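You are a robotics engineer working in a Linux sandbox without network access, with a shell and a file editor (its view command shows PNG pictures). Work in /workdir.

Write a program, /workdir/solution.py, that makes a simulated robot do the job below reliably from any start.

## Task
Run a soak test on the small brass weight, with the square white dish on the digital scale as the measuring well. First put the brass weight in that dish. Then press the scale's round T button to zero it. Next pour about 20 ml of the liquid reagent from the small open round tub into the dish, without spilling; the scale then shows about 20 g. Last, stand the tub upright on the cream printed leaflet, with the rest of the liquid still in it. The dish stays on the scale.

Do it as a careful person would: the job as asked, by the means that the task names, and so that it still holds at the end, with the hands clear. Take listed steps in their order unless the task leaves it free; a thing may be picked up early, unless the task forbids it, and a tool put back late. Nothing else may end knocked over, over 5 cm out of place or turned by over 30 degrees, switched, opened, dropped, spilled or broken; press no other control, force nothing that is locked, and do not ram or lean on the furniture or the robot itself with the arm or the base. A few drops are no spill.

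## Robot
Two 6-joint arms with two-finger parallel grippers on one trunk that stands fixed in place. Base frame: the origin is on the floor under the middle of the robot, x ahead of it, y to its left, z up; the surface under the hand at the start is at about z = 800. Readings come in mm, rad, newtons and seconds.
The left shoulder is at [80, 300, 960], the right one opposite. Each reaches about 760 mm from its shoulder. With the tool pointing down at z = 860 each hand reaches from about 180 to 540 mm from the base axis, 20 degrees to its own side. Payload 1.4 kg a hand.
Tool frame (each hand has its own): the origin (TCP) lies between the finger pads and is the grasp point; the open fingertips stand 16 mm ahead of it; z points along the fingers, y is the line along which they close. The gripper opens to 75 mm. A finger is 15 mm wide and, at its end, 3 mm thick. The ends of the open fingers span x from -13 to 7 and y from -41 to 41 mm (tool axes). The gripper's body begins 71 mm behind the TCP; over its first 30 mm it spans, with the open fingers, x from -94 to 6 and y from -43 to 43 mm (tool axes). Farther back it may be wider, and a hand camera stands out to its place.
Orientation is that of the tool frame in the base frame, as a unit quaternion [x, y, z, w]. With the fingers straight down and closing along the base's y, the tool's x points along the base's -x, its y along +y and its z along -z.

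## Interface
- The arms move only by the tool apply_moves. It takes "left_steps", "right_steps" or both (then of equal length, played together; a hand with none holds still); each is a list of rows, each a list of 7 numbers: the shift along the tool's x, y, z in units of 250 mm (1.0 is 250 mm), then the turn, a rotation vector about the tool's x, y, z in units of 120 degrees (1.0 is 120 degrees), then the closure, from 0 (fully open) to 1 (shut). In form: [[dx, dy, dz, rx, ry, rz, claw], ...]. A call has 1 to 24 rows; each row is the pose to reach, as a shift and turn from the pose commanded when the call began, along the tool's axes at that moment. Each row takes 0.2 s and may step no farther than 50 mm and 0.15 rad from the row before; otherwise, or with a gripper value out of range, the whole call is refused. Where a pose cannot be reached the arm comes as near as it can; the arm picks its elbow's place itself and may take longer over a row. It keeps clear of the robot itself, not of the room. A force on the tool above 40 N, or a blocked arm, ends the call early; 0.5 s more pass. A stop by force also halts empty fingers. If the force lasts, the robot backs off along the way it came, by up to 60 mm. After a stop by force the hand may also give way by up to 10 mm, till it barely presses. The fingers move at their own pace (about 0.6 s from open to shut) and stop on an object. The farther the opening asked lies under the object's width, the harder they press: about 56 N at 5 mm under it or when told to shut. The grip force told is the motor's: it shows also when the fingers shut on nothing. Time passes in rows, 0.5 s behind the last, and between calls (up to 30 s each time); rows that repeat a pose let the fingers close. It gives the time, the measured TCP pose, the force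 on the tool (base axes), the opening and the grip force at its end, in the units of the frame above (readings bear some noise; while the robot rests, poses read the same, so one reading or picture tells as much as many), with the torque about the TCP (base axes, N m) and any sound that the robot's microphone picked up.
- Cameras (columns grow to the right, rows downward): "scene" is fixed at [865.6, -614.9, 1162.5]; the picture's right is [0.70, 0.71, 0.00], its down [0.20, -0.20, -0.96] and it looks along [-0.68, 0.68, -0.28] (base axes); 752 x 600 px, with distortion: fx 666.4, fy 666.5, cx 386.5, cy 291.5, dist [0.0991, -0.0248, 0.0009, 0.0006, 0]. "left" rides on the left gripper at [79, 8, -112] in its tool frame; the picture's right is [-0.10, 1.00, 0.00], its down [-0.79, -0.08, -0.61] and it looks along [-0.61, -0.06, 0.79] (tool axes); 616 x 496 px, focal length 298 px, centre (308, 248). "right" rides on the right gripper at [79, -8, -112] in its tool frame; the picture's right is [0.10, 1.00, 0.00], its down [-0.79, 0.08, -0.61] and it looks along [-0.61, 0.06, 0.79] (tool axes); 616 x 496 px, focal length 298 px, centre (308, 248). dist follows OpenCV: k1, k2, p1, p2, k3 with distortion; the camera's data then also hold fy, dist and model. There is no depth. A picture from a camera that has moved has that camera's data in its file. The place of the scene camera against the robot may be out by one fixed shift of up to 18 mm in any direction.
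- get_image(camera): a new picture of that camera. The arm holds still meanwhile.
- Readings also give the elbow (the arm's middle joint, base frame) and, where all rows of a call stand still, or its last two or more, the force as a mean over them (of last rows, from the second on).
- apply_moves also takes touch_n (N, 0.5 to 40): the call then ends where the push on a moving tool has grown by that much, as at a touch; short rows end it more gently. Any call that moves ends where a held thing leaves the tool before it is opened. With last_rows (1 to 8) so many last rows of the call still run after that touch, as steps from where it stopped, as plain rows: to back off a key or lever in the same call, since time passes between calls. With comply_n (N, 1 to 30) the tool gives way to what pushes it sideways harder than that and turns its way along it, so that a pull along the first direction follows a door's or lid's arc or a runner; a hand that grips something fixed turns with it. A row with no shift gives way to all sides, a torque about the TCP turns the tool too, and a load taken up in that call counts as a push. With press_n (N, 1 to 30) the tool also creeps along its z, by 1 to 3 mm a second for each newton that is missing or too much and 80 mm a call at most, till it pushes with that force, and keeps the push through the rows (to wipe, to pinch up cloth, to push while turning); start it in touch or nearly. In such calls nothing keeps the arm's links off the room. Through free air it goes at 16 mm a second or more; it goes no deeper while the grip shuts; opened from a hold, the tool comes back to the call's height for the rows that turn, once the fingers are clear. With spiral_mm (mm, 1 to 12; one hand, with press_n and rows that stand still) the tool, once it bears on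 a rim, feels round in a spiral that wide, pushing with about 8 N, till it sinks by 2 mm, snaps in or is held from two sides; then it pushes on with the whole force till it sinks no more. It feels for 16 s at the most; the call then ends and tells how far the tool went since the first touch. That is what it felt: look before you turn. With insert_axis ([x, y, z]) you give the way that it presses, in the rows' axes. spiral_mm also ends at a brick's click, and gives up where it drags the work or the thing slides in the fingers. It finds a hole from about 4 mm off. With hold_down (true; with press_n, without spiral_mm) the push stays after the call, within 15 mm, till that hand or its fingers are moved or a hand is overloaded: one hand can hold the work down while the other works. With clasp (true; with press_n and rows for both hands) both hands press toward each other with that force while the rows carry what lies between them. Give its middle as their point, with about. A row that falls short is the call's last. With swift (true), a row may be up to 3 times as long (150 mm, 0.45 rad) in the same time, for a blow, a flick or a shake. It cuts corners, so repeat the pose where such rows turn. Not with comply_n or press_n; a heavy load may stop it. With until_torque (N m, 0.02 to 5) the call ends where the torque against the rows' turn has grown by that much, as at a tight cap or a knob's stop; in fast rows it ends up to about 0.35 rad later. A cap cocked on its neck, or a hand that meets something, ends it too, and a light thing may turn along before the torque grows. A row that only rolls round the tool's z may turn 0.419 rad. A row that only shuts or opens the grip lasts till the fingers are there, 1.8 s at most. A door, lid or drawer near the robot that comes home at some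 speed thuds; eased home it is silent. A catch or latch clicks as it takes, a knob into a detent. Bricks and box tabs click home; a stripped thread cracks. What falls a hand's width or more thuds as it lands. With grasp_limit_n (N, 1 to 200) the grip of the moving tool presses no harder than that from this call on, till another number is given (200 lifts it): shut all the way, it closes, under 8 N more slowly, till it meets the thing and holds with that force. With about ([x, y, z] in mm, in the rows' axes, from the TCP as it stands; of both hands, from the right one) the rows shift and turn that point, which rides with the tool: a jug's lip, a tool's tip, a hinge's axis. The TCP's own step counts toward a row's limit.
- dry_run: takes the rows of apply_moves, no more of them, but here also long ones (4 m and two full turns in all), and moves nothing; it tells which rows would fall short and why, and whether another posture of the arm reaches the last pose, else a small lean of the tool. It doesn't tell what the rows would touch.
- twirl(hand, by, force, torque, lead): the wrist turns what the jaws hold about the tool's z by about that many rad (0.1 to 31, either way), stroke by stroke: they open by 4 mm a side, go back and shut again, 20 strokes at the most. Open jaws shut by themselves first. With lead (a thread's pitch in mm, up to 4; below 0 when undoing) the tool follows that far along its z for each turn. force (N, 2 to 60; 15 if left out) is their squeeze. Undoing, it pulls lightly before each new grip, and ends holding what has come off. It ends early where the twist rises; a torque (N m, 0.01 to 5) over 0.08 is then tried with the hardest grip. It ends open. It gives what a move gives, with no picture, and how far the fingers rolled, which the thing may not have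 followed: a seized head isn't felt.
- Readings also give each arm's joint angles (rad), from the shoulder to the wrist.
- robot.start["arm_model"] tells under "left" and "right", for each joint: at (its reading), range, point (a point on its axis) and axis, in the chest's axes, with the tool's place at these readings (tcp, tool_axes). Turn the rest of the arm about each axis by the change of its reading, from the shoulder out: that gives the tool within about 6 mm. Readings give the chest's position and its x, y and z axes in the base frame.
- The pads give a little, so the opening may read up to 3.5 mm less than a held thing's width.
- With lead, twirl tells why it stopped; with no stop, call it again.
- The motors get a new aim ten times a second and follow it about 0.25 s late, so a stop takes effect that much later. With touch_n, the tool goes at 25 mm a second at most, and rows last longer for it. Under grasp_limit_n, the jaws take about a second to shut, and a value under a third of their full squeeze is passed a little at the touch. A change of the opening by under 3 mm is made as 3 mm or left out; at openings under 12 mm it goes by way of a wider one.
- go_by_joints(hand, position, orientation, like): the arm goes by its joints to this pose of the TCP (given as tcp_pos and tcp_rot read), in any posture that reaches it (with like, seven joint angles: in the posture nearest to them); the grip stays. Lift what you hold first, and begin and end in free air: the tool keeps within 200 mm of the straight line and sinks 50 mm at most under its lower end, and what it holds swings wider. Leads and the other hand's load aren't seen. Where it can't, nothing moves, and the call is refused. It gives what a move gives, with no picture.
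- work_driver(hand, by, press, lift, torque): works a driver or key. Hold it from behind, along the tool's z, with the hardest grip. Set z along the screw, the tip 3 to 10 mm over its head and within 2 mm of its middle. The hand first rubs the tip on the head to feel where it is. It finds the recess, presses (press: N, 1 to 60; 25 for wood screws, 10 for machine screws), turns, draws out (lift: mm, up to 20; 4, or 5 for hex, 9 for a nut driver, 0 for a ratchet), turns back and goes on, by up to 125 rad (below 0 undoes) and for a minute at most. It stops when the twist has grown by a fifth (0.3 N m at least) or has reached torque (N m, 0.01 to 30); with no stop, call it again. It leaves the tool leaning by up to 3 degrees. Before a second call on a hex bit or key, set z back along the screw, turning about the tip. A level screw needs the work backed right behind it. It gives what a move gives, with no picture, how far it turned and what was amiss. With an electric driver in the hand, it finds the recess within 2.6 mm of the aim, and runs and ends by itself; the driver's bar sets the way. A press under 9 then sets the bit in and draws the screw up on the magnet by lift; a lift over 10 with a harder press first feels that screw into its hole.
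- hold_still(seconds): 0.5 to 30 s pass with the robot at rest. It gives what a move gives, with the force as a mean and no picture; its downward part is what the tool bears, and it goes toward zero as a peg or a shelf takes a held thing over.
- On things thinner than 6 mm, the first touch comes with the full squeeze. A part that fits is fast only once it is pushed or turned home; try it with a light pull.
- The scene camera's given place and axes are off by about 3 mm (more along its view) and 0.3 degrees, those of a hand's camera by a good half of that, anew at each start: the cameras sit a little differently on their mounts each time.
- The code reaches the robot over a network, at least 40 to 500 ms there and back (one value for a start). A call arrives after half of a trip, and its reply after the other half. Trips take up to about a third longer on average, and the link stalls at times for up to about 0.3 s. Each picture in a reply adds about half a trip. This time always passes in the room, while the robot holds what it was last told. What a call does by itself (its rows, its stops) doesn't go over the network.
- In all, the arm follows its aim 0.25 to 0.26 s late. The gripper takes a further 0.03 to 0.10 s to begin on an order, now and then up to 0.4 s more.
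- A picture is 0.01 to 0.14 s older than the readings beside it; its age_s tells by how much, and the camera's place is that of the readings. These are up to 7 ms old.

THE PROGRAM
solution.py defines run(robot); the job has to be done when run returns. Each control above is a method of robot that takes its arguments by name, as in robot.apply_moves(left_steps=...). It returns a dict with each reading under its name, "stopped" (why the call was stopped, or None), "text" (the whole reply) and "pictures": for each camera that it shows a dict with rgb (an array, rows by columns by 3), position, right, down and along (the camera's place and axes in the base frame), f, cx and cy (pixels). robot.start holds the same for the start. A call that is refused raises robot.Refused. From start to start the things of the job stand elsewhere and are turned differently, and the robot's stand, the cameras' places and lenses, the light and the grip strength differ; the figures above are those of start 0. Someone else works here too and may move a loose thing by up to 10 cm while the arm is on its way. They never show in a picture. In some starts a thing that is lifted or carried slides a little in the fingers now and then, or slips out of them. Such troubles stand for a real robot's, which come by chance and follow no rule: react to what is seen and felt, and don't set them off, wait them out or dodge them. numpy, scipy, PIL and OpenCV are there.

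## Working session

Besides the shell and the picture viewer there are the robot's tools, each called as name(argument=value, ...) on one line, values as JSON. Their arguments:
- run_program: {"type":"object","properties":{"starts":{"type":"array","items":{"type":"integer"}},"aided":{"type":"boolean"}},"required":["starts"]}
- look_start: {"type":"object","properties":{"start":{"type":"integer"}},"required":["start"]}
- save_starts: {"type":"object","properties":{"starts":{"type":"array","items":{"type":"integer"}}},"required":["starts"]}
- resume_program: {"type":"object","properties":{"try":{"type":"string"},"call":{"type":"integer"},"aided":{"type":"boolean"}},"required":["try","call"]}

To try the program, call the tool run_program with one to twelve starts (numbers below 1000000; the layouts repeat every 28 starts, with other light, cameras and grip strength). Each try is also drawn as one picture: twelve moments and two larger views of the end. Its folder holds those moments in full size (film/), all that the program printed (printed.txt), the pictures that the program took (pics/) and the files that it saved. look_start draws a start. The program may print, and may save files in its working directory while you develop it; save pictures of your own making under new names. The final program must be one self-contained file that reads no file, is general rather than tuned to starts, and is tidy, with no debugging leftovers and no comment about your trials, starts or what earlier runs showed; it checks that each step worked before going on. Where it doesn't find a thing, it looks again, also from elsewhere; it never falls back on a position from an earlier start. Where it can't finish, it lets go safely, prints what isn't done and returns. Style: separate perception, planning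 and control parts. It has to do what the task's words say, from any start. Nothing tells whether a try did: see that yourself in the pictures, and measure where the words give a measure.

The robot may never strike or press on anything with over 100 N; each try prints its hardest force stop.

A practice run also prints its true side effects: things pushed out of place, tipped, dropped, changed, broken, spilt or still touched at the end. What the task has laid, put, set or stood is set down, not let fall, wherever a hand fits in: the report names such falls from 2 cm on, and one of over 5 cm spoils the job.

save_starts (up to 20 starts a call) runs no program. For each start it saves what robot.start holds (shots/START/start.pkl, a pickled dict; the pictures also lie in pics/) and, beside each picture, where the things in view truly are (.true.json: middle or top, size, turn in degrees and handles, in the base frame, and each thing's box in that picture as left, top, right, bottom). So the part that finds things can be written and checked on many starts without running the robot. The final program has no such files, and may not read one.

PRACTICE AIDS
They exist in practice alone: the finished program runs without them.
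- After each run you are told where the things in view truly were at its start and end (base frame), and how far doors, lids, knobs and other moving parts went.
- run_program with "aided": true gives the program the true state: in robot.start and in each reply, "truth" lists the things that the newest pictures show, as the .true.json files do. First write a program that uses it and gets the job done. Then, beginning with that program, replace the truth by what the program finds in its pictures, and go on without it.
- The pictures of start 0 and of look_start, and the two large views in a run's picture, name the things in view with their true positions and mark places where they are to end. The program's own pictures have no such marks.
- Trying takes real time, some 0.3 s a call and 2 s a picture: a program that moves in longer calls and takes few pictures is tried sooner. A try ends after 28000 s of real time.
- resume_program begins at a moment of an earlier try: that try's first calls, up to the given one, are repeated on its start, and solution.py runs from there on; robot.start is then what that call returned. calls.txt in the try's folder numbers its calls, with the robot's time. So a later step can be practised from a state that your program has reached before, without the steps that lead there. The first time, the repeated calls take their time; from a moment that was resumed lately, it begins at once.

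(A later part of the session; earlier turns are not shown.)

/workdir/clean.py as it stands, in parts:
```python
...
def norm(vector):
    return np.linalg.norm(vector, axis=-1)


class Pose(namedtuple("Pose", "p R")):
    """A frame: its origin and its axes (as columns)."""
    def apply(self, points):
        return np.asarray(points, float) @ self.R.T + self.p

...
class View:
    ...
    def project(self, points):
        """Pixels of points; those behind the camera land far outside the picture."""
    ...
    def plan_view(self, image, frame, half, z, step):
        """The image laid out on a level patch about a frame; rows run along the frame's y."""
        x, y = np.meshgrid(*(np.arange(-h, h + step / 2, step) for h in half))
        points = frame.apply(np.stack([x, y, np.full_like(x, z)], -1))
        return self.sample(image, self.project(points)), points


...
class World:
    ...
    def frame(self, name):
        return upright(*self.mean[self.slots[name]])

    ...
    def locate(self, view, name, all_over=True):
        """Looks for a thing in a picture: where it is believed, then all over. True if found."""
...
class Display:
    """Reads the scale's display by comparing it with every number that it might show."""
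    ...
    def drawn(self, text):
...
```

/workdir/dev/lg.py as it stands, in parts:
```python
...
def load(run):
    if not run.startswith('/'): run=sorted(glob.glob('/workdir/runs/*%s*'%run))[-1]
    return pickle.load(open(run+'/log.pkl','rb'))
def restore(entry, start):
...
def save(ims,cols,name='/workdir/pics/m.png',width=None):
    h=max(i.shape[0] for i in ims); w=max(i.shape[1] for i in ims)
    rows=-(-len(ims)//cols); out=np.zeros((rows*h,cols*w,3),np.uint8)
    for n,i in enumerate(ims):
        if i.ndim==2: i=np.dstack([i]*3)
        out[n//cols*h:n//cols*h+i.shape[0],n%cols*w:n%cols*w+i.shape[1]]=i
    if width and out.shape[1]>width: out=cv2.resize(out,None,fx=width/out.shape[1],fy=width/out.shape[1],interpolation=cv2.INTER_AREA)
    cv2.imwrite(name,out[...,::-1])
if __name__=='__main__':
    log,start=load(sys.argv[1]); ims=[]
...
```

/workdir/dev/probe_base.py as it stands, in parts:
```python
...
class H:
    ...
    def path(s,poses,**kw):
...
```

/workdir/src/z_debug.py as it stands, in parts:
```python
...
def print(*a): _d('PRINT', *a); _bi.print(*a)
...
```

```bash
cd /workdir; for r in 200 202 203; do echo == $r; grep -n -B14 -A12 "cannot be followed" runs/013_start$r/debug.txt | grep -v "hold " | sed -e 's/  */ /g' -e 's/ err .*//' | cut -c1-130; done
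```

```text
== 200
172- TILT 30.0 0
173-137.2 move left [556.6 54.4 900.8] left [-0.2 -1.5 0.4] [-0. -0.1 -0.1] w 64.2 q3 1.52 F [-4.0, 4.3, -0.8]
174- view right 41
175- saw right scale 0.91/0.81 [539.1 -1.9]
176- read 0 0.86 0.48
177- view left 43
179- TILT 33.0 0
180-140.4 move left [559.5 53. 899.3] left [-0.1 0.9 0. ] [-0.1 -0.2 -0.1] w 64.2 q3 1.50 F [-4.2, 3.7, -1.4]
181- view right 44
182- saw right scale 0.93/0.81 [539.1 -1.9]
183- read 0 0.85 0.48
184-144.3 move left [539.5 59.6 905.4] left [ 1.5 -0.3 8.9] [-1.5 -0.5 -0.1] w 64.2 q3 1.68 F [4.7, -2.8, -1.1]
185-146.5 move left [523.8 60.5 898.4] left [ 1.1 -0.8 0.5] [-0. -0.1 0.1] w 64.2 q3 1.90 F [0.1, 0.5, -2.0]
186:PRINT Trying to pour 20 g into the dish: the display cannot be followed.
187-151.0 move right [ 306.3 -343.5 1050. ] left [0.4 0.1 0.8] [-0.1 -0. -0.1] w 0.0 q3 1.59 F [0.7, 0.1, -1.1]
188- view left 46
190- pour (array([549.2, 9.1, 865. ]), -14.999999999999998, -62.0)
191-152.3 move left [523.6 60.7 898.1] left [1.3 0.3 0.2] [ 0.1 -0.2 0.1] w 64.2 q3 1.90 F [-1.8, 0.6, -2.9]
192- view left 47
193- saw left scale 0.83/0.43 [539.1 -1.8]
194- saw left dish 0.84/0.69 [552. 1.8]
195-156.5 move right [ 468. -172.4 969.2] left [-0.5 1.5 -0.6] [ 0.2 -0.5 0.5] w 0.0 q3 1.61 F [-4.6, -1.0, -0.8]
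196- view right 48
197- saw right scale 0.92/0.89 [539. -1.8]
198- read 0 0.97 0.79
== 202
201- read 0 0.88 0.76
202- view left 55
204- TILT 45.0 0
205-160.8 move left [ 580.5 -100.4 896.7] left [-0.4 1. -2.2] [0.2 0.3 0.1] w 63.9 q3 0.77 F [7.9, -7.3, 0.1]
206- view scene 56
207- saw scene scale 0.95/0.84 [ 547.8 -155.7]
208- read 4 0.88 0.89
209- view scene 58
210- saw scene scale 0.95/0.84 [ 547.8 -155.7]
211- read 2 0.83 0.08
212-167.7 move left [569.7 -91.6 901.5] left [0.7 1.5 1.7] [-0.6 0.4 0.4] w 63.9 q3 0.81 F [6.5, -5.7, -0.4]
213-170.4 move left [545.3 -81.1 901. ] left [-1.7 0.1 -0.3] [-0.1 -0.4 0. ] w 63.9 q3 1.17 F [5.7, -4.8, -1.4]
214-171.9 move left [535.7 -79.3 897.3] left [ 0.7 -2.6 -0.2] [-0.4 -0.1 -0.1] w 63.9 q3 1.37 F [3.9, -3.0, -1.1]
215:PRINT Trying to pour 20 g into the dish: the display cannot be followed.
216- view left 60
218- pour (array([ 551.2, -133.9, 865. ]), -29.999999999999996, -62.0)
219-173.9 move left [535.1 -80.5 897.1] left [ 0.6 1.2 -3.8] [0.6 0.6 0. ] w 63.9 q3 1.36 F [-6.1, 5.5, -1.0]
220- view left 61
221- saw left scale 0.87/0.43 [ 547.8 -155.7]
222- saw left dish 0.89/0.68 [ 567.9 -155.5]
223-178.3 move right [ 501.5 -296.8 938.4] left [ 2. -1.6 5.4] [-0.2 -1.1 -0. ] w 0.0 q3 1.53 F [-4.0, 0.4, -0.5]
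224- view right 62
225- saw right scale 0.87/0.81 [ 548. -155.4]
226- read 7 0.95 0.67
227- view left 64
== 203
241- saw scene scale 0.86/0.94 [ 512.6 -153.9]
242- read 12 0.94 0.86
243- view scene 75
244- saw scene scale 0.87/0.94 [ 512.6 -153.9]
245- read 12 0.95 0.82
246- view left 77
248- TILT 54.0 12
249- view scene 78
250- saw scene scale 0.88/0.94 [ 512.6 -153.9]
251- read 17 0.92 0.30
252-217.9 move left [ 559. -111. 898.8] left [-0.4 1.7 4.6] [-0.8 0.5 -0.6] w 63.7 q3 0.88 F [-1.1, 1.3, -1.0]
253-220.5 move left [536.1 -96.5 905.3] left [-0.2 -2.1 6.6] [-0.6 -0.6 -0. ] w 63.7 q3 1.15 F [4.0, -4.9, -1.5]
254-222.8 move left [517.2 -90.8 898.8] left [ 1.2 -0.6 -0.8] [ 0.2 -0.1 0.2] w 63.7 q3 1.46 F [4.8, -3.2, -1.9]
255:PRINT Trying to pour 20 g into the dish: the display cannot be followed.
256- view left 80
258- pour (array([ 532.5, -145. , 865. ]), -29.999999999999996, -62.0)
259-224.2 move left [517. -90.4 898.7] left [-1.6 0.9 -6. ] [ 0.8 0.6 -0. ] w 63.7 q3 1.44 F [-4.2, 4.0, -0.9]
260- view left 81
261- saw left scale 0.87/0.35 [ 512.7 -153.9]
262- saw left dish 0.84/0.78 [ 532.8 -152. ]
263-228.8 move right [ 467.9 -295.6 938.4] left [-1.2 -0.5 0.7] [ 0.4 -0.2 -0.2] w 0.0 q3 1.62 F [-4.0, 0.8, -1.1]
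264- view right 82
265- saw right scale 0.87/0.82 [ 512.9 -153.9]
266- read 17 0.93 0.51
267- view left 84
```

```bash
cd /workdir; sed -n 255,700p runs/013_start203/debug.txt | grep -E "TILT|read|PRINT" | tr -s ' ' | tr '\n' ';' | cut -c1-3500; echo; python3 - <<'E'
import sys; sys.path.insert(0,'dev')
from lg import *
ims=[]
for run,idx in (('013_start200',[41,44,48]),('013_start202',[56,58,62]),('013_start203',[75,78,82])):
    log,start=load(run)
    for i in idx:
        w,v,rd=restore(log[i],start); w.locate(v,'scale',all_over=False)
        sc=w.frame('scale'); frame=S.Pose(sc.apply([*S.DISPLAY_AT,0]),sc.R)
        p=v.plan_view(v.rgb,frame,(40,18),S.SCALE_TOP+.3,0.17)[0][::-1]
        ims.append(np.ascontiguousarray(p))
save(ims,3)
E
```

```text
PRINT Trying to pour 20 g into the dish: the display cannot be followed.; read 17 0.93 0.51; TILT 47.8 17; read 17 0.95 0.65; TILT 48.4 17; read 17 0.95 0.67; TILT 48.9 17; read 18 0.95 0.84; read 18 0.95 0.84; TILT 49.5 18; read 18 0.95 0.80; TILT 49.9 18; read 18 0.95 0.81; TILT 50.3 18; read 18 0.95 0.79; TILT 50.7 18; read 18 0.94 0.76; TILT 51.1 18; read 18 0.94 0.76; TILT 51.5 18; read 18 0.94 0.81; TILT 51.9 18; read 18 0.95 0.79; TILT 52.3 18; read 18 0.95 0.78; TILT 52.7 18; read 18 0.94 0.80; TILT 53.1 18; read 18 0.95 0.77; TILT 53.5 18; read 18 0.95 0.72; TILT 53.9 18; read 20 0.95 0.71; read 22 0.92 0.41;PRINT Done; the scale shows 22 g.;
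```

View /workdir/pics/m.png

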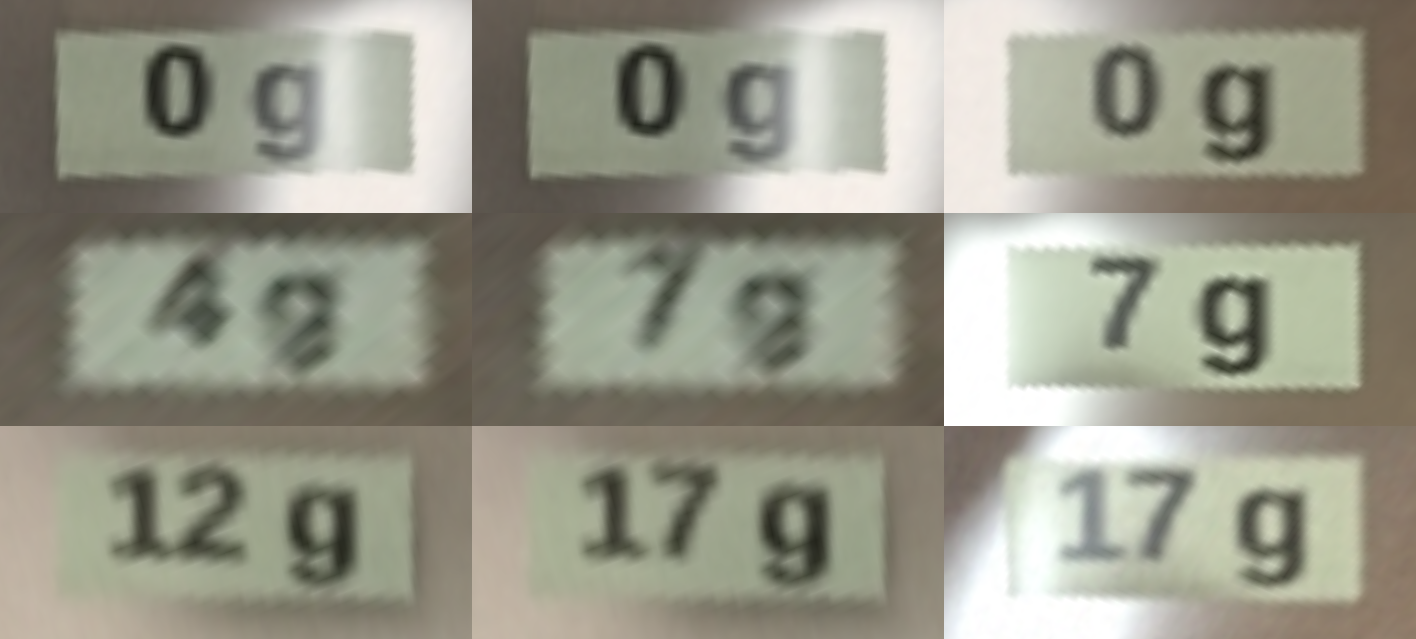

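```bash
cd /workdir; cat dev/ocr_test.py; ls runs | tr '\n' ' '; ls dev
```

```text
from lg import *
import time
D=pickle.load(open('ocr.pkl','rb')); d0=S.Display(); R=[]; t=time.time()
for k,d in D.items():
    if d is None: continue
    n,c,l=d0.match(np.ascontiguousarray(d['rgb'][...,1]),(d['J']*.5).T); R.append((c,l))
    if n!=d['label'] or l<.6 or c<.9: print(k,d['cam'],d['label'],n,'%.2f %.2f'%(c,l),'free %.2f'%d['free'])
print(np.percentile(R,[2,10,50,90],axis=0).T,(time.time()-t)/len(R))
003_start0 004_start0 005_start0 006_start101 006_start102 006_start103 006_start104 006_start105 006_start106 006_start107 006_start108 006_start109 006_start110 006_start111 006_start113 007_start112 008_start112 009_start112 010_start115 010_start118 010_start124 010_start129 010_start132 010_start141 011_start129 011_start132 012_start118 012_start129 012_start132 012_start150 013_start200 013_start201 013_start202 013_start203 013_start204 013_start205 013_start206 013_start207 014_start201 015_start201 an2.py
an3.py
an4.py
bundle.pkl
cam.py
feas.py
fit1.py
fit2.py
fits.pkl
fr.py
glyphs.pkl
hyp.py
hyp2.py
jerr.py
jerr2.py
kin.py
lay.py
lg.py
model.py
mont.py
ocr.pkl
ocr_data.py
ocr_fit.py
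ocr_test.py
p1.py
p2.py
p3.py
p4.py
plan_test.py
probe_base.py
rep2.py
replay.py
res1.py
show.sh
t1.py
t2.py
tab2.py
tips.py
v1.py
v2.py
v3.py
v4.py
```

```bash
cd /workdir/dev; cat ocr_fit.py | head -60; cat > ocr_new.py <<'E'
from lg import *
import glob, os
out = pickle.load(open('ocr2.pkl','rb')) if os.path.exists('ocr2.pkl') else {}
for run in sorted(glob.glob('/workdir/runs/0*')):
    name=os.path.basename(run)
    if int(name[:3])<11 or not os.path.exists(run+'/log.pkl') or any(k[0]==name for k in out): continue
    log,start=load(run)
    for i,e in enumerate(log):
        if e[0]=='ink' and log[i-1][0]=='view':
            w,v,rd=restore(log[i-1],start); w.locate(v,'scale',all_over=False)
            sc=w.frame('scale'); frame=S.Pose(sc.apply([*S.DISPLAY_AT,0]),sc.R)
            patch=[frame,np.add(S.Display.HALF,S.Display.SLACK),S.SCALE_TOP+.3,S.Display.STEP]
            rgb,points=v.plan_view(v.rgb.astype(np.float32),*patch)
            px=v.project(points[[0,0,1],[0,1,0]])
            out[name,i-1]=dict(rgb=rgb,steps=px[1:]-px[0],cam=v.camera,old=e[2],label=int(e[2][0]))
pickle.dump(out,open('ocr2.pkl','wb')); print(len(out))
import collections
print(collections.Counter(d['label'] for d in out.values()))
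for k,d in out.items():
    if d['old'][1]<.88 or d['old'][2]<.5: print(k,d['cam'],'%d %.2f %.2f'%d['old'])
E
python3 ocr_new.py
```

```text
from lg import *
D=pickle.load(open('ocr.pkl','rb'))
print('no scale',[k for k,d in D.items() if d is None])
D={k:d for k,d in D.items() if d and d['label'] is not None}
X,Y=np.meshgrid(np.arange(-29.5,29.6,.5),np.arange(-13,13.1,.5)); P=np.stack([X,Y],-1)
G={c:[w,[np.array(s,float) for s in st]] for c,(w,st) in S.GLYPHS.items()}
def ink(d):
    g=cv2.GaussianBlur(d['rgb'][...,1],(0,0),.5); disc=cv2.getStructuringElement(cv2.MORPH_ELLIPSE,(19,19))
    return cv2.morphologyEx(g,cv2.MORPH_BLACKHAT,disc)
def kern(J,s):
    C=np.linalg.inv(J.T@J)*s*s/.25+.25*np.eye(2); k=np.stack(np.meshgrid(np.arange(-8,9),np.arange(-8,9)),-1)
    K=np.exp(-.5*np.einsum('...i,ij,...j',k,np.linalg.inv(C),k)); return (K/K.sum()).astype(np.float32)
gx,gy=np.meshgrid(np.arange(-4,17,.25),np.arange(-8,19,.25)); GP=np.stack([gx,gy],-1)
def cell(strokes,W):
    dist=np.full(gx.shape,9.)
    for s in strokes:
        for a,b in zip(s,s[1:]):
            t=np.clip(((GP-a)@(b-a))/((b-a)@(b-a)+1e-9),0,1); dist=np.minimum(dist,np.linalg.norm(GP-a-t[...,None]*(b-a),axis=-1))
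    return np.clip(.5+(W/2-dist)/.5,0,1).astype(np.float32)
def put(c,x,y): return cv2.remap(c,((X-x+4)/.25).astype(np.float32),((Y-y+8)/.25).astype(np.float32),cv2.INTER_LINEAR)
def layout(t):
    x=-sum(G[c][0] for c in t)/2
    for c in t: yield c,x; x+=G[c][0]
M=(slice(4,-4),slice(4,-4))
def ncc(a,b): a=a[M]-a[M].mean(); b=b[M]-b[M].mean(); return (a*b).sum()/np.sqrt((a*a).sum()*(b*b).sum())
W=2.6
for d in D.values(): d['ink']=ink(d); d['p']=np.array([0,-5.4,.9]); d['t']='%d g'%d['label']
def model(d,cells,p): return cv2.filter2D(sum(put(cells[c],x+p[0],p[1]) for c,x in layout(d['t'])),-1,kern(d['J'],p[2]))
from scipy.optimize import minimize
G0={c:[s.copy() for s in g[1]] for c,g in G.items()}
for it in range(4):
    cells={c:cell(g[1],W) for c,g in G.items()}
    for d in D.values():
        r=minimize(lambda p:-ncc(model(d,cells,p),d['ink']),d['p'],method='Nelder-Mead',options=dict(xatol=.03,fatol=1e-4,initial_simplex=d['p']+np.r_[[[0,0,0]],np.eye(3)*.3])); d['p']=r.x; d['c']=-r.fun
    cs=np.array([d['c'] for d in D.values()]); print(it,'ncc',np.percentile(cs,[2,10,50,90]).round(3),'p',np.percentile([d['p'] for d in D.values() if d['c']>.8],[2,50,98],axis=0).T.tolist().__repr__()[:0],np.percentile([d['p'] for d in D.values() if d['c']>.8],[2,50,98],axis=0).T.ravel())
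    if it==0: print('bad',[k for k,d in D.items() if d['c']<.8])
    good=[d for d in D.values() if d['c']>.85]
    print(' W',[(w,round(float(np.mean([ncc(model(d,cc,d['p']),d['ink']) for d in good])),4)) for w in (2.3,2.6,2.9) for cc in [{c:cell(g[1],w) for c,g in G.items()}]])
    for c in '0123456789g':
        ds=[d for d in good if c in d['t']]; st=G[c][1]; flat=np.concatenate([s.ravel() for s in st]); f0=np.concatenate([s.ravel() for s in G0[c]])
        def un(f): return [a.reshape(-1,2) for a in np.split(f,np.cumsum([s.size for s in st])[:-1])]
        dc=[(cell(un(flat+.2*e),W)-cell(un(flat-.2*e),W))/.4 for e in np.eye(len(flat))]
        H=np.zeros((len(flat),)*2); g=np.zeros(len(flat))
        for d in ds:
            m=model(d,cells,d['p']); A=np.c_[m[M].ravel(),np.ones(m[M].size)]; a=np.linalg.lstsq(A,d['ink'][M].ravel(),rcond=None)[0]
            res=(d['ink'][M].ravel()-A@a)/a[0]; K=kern(d['J'],d['p'][2])
            Jm=np.stack([cv2.filter2D(sum(put(e,x+d['p'][0],d['p'][1]) for cc,x in layout(d['t']) if cc==c),-1,K)[M].ravel() for e in dc],1)
            H+=Jm.T@Jm/len(ds); g+=Jm.T@res/len(ds)
        lam=.25; flat=flat+np.linalg.solve(H+lam*np.eye(len(flat))*2,g+lam*(f0-flat)); G[c][1]=un(flat); cells[c]=cell(G[c][1],W)
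for c in '0123456789g': print(repr(c),[[tuple(p) for p in s.round(1).tolist()] for s in G[c][1]])
pickle.dump(G,open('glyphs.pkl','wb'))
save([cv2.resize((255-255*cells[c][::-1]).astype(np.uint8),None,fx=1.5,fy=1.5) for c in '0123456789g'],11)
355
Counter({0: 135, 18: 24, 20: 17, 17: 16, 19: 14, 7: 11, 15: 9, 11: 8, 14: 8, 3: 6, 4: 6, 10: 6, 16: 6, 44: 6, 5: 6, 8: 6, 60: 5, 81: 5, 9: 4, 61: 4, 64: 4, 66: 4, 40: 4, 83: 4, 69: 3, 6: 3, 13: 3, 12: 3, 2: 3, 21: 2, 80: 2, 46: 2, 49: 2, 42: 2, 87: 2, 54: 2, 84: 1, 91: 1, 65: 1, 67: 1, 99: 1, 50: 1, 62: 1, 22: 1})
('011_start132', 27) scene 44 0.57 0.09
('011_start132', 29) scene 44 0.59 0.04
('011_start132', 31) right 61 0.45 0.00
('011_start132', 33) right 60 0.51 0.11
('011_start132', 35) right 60 0.44 0.01
('011_start132', 37) right 60 0.43 0.05
('011_start132', 39) right 80 0.36 0.03
('011_start132', 41) right 64 0.47 0.05
('011_start132', 43) scene 84 0.46 0.06
('011_start132', 45) left 81 0.36 0.05
('011_start132', 47) right 91 0.44 0.07
('011_start132', 49) right 46 0.45 0.01
('011_start132', 51) right 49 0.49 0.05
('011_start132', 53) right 66 0.41 0.01
('011_start132', 55) right 65 0.43 0.13
('011_start132', 57) right 44 0.50 0.07
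('011_start132', 59) scene 49 0.58 0.03
('011_start132', 61) left 61 0.28 0.01
('011_start132', 63) right 40 0.40 0.04
('011_start132', 65) right 44 0.43 0.05
('011_start132', 67) right 42 0.44 0.04
('011_start132', 69) right 66 0.39 0.01
('011_start132', 71) right 64 0.43 0.04
('011_start132', 73) right 42 0.49 0.07
('011_start132', 75) scene 60 0.59 0.03
('011_start132', 77) left 67 0.24 0.05
('011_start132', 79) right 69 0.41 0.08
('011_start132', 81) right 69 0.46 0.05
('011_start132', 83) right 83 0.51 0.28
('011_start132', 85) right 40 0.40 0.04
('011_start132', 87) right 61 0.43 0.21
('011_start132', 89) right 61 0.47 0.12
('011_start132', 91) scene 83 0.53 0.11
('011_start132', 93) left 87 0.29 0.14
('011_start132', 95) right 99 0.46 0.01
('011_start132', 97) right 69 0.48 0.08
('011_start132', 99) right 83 0.50 0.11
('011_start132', 101) right 81 0.39 0.13
('011_start132', 103) right 80 0.39 0.06
('011_start132', 105) right 81 0.47 0.08
('011_start132', 107) scene 83 0.58 0.13
('011_start132', 109) left 81 0.32 0.08
('011_start132', 111) right 54 0.42 0.06
('011_start132', 113) right 40 0.51 0.04
('011_start132', 115) right 50 0.47 0.08
('011_start132', 117) right 44 0.41 0.04
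('011_start132', 119) right 60 0.38 0.09
('011_start132', 121) right 54 0.45 0.05
('011_start132', 123) scene 46 0.54 0.07
('011_start132', 125) left 81 0.30 0.13
('011_start132', 127) right 44 0.45 0.04
('011_start132', 129) right 40 0.52 0.12
('011_start132', 131) right 62 0.45 0.07
('011_start132', 133) right 66 0.46 0.13
('011_start132', 135) right 64 0.42 0.08
('011_start132', 137) right 64 0.47 0.16
('011_start132', 139) scene 66 0.56 0.17
('011_start132', 141) left 87 0.25 0.02
('012_start118', 70) scene 17 0.95 0.49
('012_start118', 72) scene 17 0.95 0.50
('013_start200', 22) right 0 0.87 0.50
('013_start200', 26) right 0 0.87 0.51
('013_start200', 29) right 0 0.86 0.47
('013_start200', 32) right 0 0.87 0.50
('013_start200', 35) right 0 0.86 0.48
('013_start200', 38) right 0 0.87 0.51
('013_start200', 41) right 0 0.86 0.48
('013_start200', 44) right 0 0.85 0.48
('013_start202', 35) scene 0 0.87 0.75
('013_start202', 41) scene 0 0.87 0.78
('013_start202', 53) scene 0 0.88 0.76
('013_start202', 56) scene 4 0.88 0.89
('013_start202', 58) scene 2 0.83 0.08
('013_start202', 93) right 21 0.93 0.50
('013_start203', 64) scene 7 0.94 0.32
('013_start203', 78) scene 17 0.92 0.30
('013_start203', 132) right 22 0.92 0.41
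```

```bash
cd /workdir/dev; cat > ocr_all.py <<'E'
from lg import *
def data():
    D={}
    for k,d in pickle.load(open('ocr.pkl','rb')).items():
        if d and d['label'] is not None and d['free']>.98: D[k]=dict(rgb=d['rgb'],steps=(d['J']*.5).T,label=d['label'],cam=d['cam'])
    N={}
    for k,d in pickle.load(open('ocr2.pkl','rb')).items():
        if k==('013_start202',58): d['label']=7; D[k]=d
        elif d['old'][1]<.7: N[k]=d
        else: D[k]=d
    return D,N
if __name__=='__main__':
    D,N=data(); ims=[]; seen=set()
    for k,d in D.items():
        key=(k[0] if isinstance(k,tuple) else str(k)[:12],d['label'])
        if '7' in str(d['label']) and key not in seen:
            seen.add(key); im=cv2.resize(d['rgb'][::-1].astype(np.uint8),None,fx=3,fy=3,interpolation=cv2.INTER_CUBIC); cv2.putText(im,str(key)[2:16],(0,12),0,.45,(255,0,0)); ims.append(im)
    d0=S.Display()
    for t in ('7 g','17 g'): ims.append(cv2.resize((255-255*d0.drawn(t)[::-1]).astype(np.uint8),None,fx=3,fy=3))
    save(ims,4)
E
python3 ocr_all.py
```

```text
(no output)
```

View /workdir/pics/m.png

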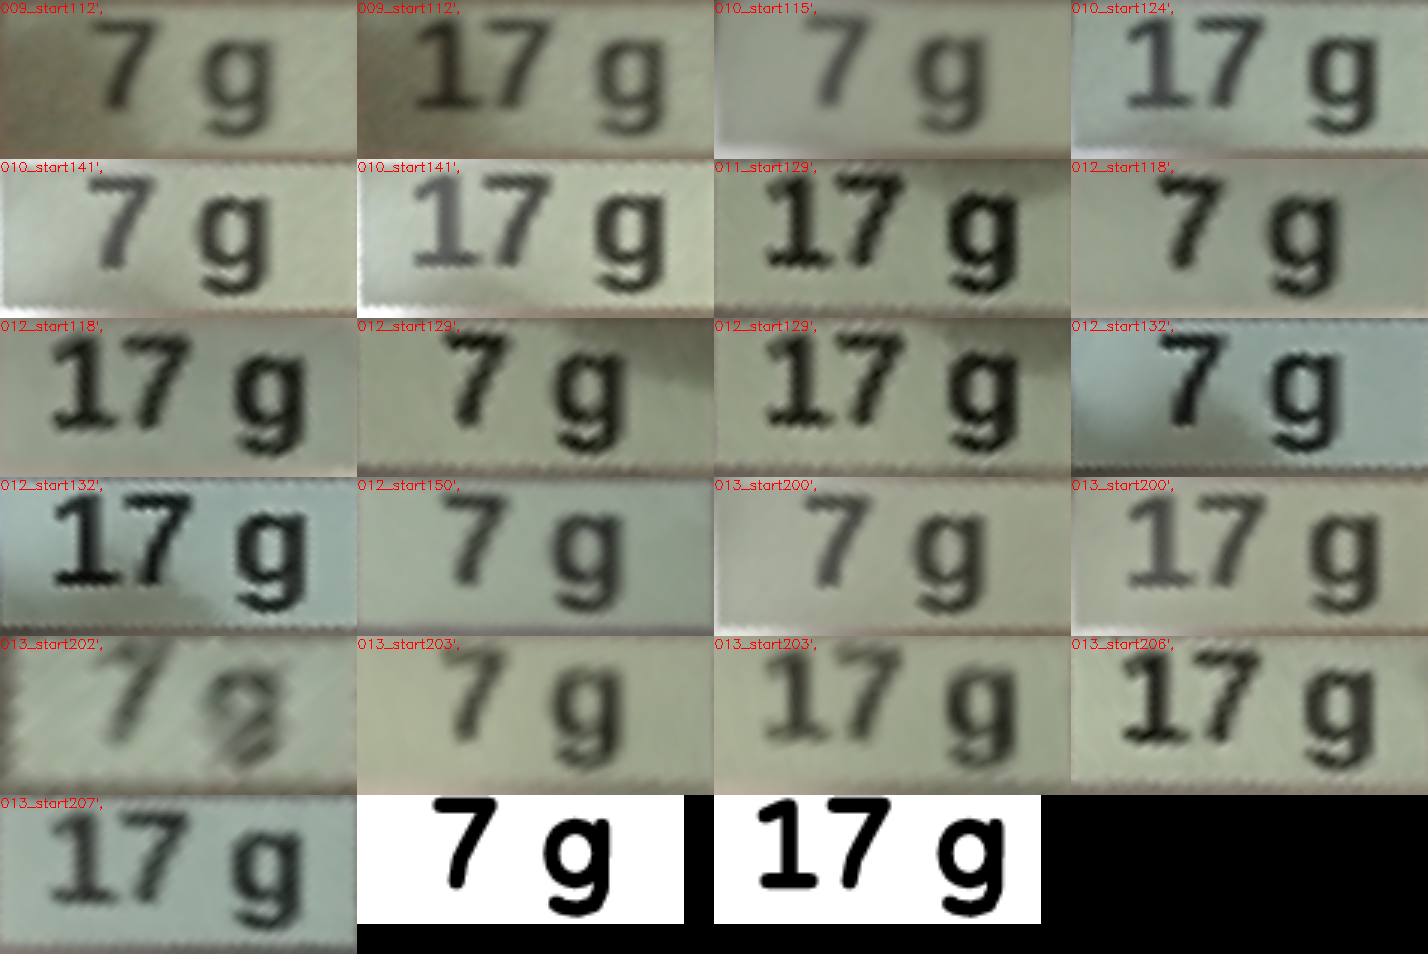

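```bash
cd /workdir/dev; cat > ocr_var.py <<'E'
from ocr_all import *
import sys
D,N=data(); d0=S.Display(); norm=S.norm
# thin the zeros
keys=[]; cnt={}
for k,d in D.items():
    c=(k[0],d['label'],d['cam']); cnt[c]=cnt.get(c,0)+1
    if cnt[c]<=1 or k[0] in('013_start200',) and d['label']==0 and cnt[c]<4: keys.append(k)
print(len(keys))
NUM=list(range(0,30))+[30,37,38,40,41,50,70,71,72,77,80,88]
disc=cv2.getStructuringElement(cv2.MORPH_ELLIPSE,(19,19))
def mk(line=0,usedisc=True,nrm=0,win=17):
    def f(p):
        p=cv2.GaussianBlur(p,(0,0),.5); o=[]
        if usedisc: o.append(cv2.morphologyEx(p,cv2.MORPH_BLACKHAT,disc))
        if line: o.append(cv2.morphologyEx(p,cv2.MORPH_BLACKHAT,np.ones((1,line),np.uint8)))
        ink=np.max(o,0)
        if nrm:
            top=cv2.GaussianBlur(cv2.dilate(ink,np.ones((win,win),np.uint8)),(0,0),3); ink=ink/np.maximum(top,nrm*ink.max())
        return ink
    return f
V={'disc':mk(),'line31':mk(31,False),'line45':mk(45,False),'both31':mk(31),'line31n.5':mk(31,False,.5),'line31n.35':mk(31,False,.35),'line31n.5w11':mk(31,False,.5,11),'discn':mk(0,True,.5),'line25n':mk(25,False,.5)}
res={v:[] for v in V}
lk=lambda a,b: cv2.matchTemplate(a,b,cv2.TM_CCOEFF_NORMED).max()
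off=np.stack(np.meshgrid(np.arange(-7,8),np.arange(-7,8)),-1)
for k in keys:
    d=D[k]; blur=np.exp(-.5*(norm(off@d['steps'])/.75)**2); pats=[cv2.filter2D(d0.patterns[n],-1,blur/blur.sum()) for n in NUM]
    for v,f in V.items():
        ink=f(np.ascontiguousarray(d['rgb'][...,1]).astype(np.float32)); sc=np.array([lk(ink,p) for p in pats]); b=NUM.index(d['label']) if d['label'] in NUM else None
        if b is None: continue
        riv=[r for r in np.argsort(-sc)[:5] if r!=b]
        res[v].append((sc[b],min((sc[b]-sc[r])/(1-lk(pats[b],pats[r])) for r in riv)))
for v,r in res.items(): print(v.ljust(14),np.percentile(r,[0,2,10,50],axis=0).T.ravel())
E
time python3 ocr_var.py
```

```text
177
disc           [ 0.83  0.87  0.93  0.95 -0.08  0.4   0.52  0.76]
line31         [ 0.83  0.83  0.91  0.95 -0.14  0.22  0.41  0.76]
line45         [0.78 0.86 0.92 0.95 0.01 0.25 0.45 0.75]
both31         [0.86 0.9  0.94 0.96 0.36 0.41 0.54 0.77]
line31n.5      [ 0.85  0.88  0.92  0.96 -0.03  0.39  0.54  0.79]
line31n.35     [ 0.84  0.87  0.92  0.95 -0.03  0.38  0.55  0.79]
line31n.5w11   [ 0.86  0.88  0.92  0.96 -0.05  0.45  0.54  0.77]
discn          [0.87 0.91 0.94 0.96 0.18 0.57 0.65 0.81]
line25n        [0.85 0.89 0.92 0.95 0.   0.38 0.55 0.76]
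real	1m24.770s
user	1m21.577s
sys	0m0.229s
```

```bash
cd /workdir/dev; sed -i "s/^V={.*/V={'both31n.5':mk(31,True,.5),'both31n.5w11':mk(31,True,.5,11),'both31n.4w13':mk(31,True,.4,13),'both45n.5w11':mk(45,True,.5,11),'both25n.5w11':mk(25,True,.5,11),'discn.5w11':mk(0,True,.5,11),'both31n.5w9':mk(31,True,.5,9)}/" ocr_var.py; time python3 ocr_var.py
```

```text
177
both31n.5      [0.9  0.93 0.94 0.96 0.52 0.58 0.66 0.81]
both31n.5w11   [0.91 0.93 0.94 0.96 0.48 0.57 0.65 0.78]
both31n.4w13   [0.9  0.91 0.93 0.96 0.5  0.58 0.66 0.8 ]
both45n.5w11   [0.8  0.92 0.94 0.96 0.37 0.57 0.63 0.78]
both25n.5w11   [0.9  0.92 0.94 0.96 0.33 0.57 0.65 0.78]
discn.5w11     [0.88 0.92 0.94 0.96 0.18 0.57 0.64 0.78]
both31n.5w9    [0.91 0.93 0.94 0.96 0.46 0.55 0.64 0.76]
real	1m9.596s
user	1m7.033s
sys	0m0.256s
```

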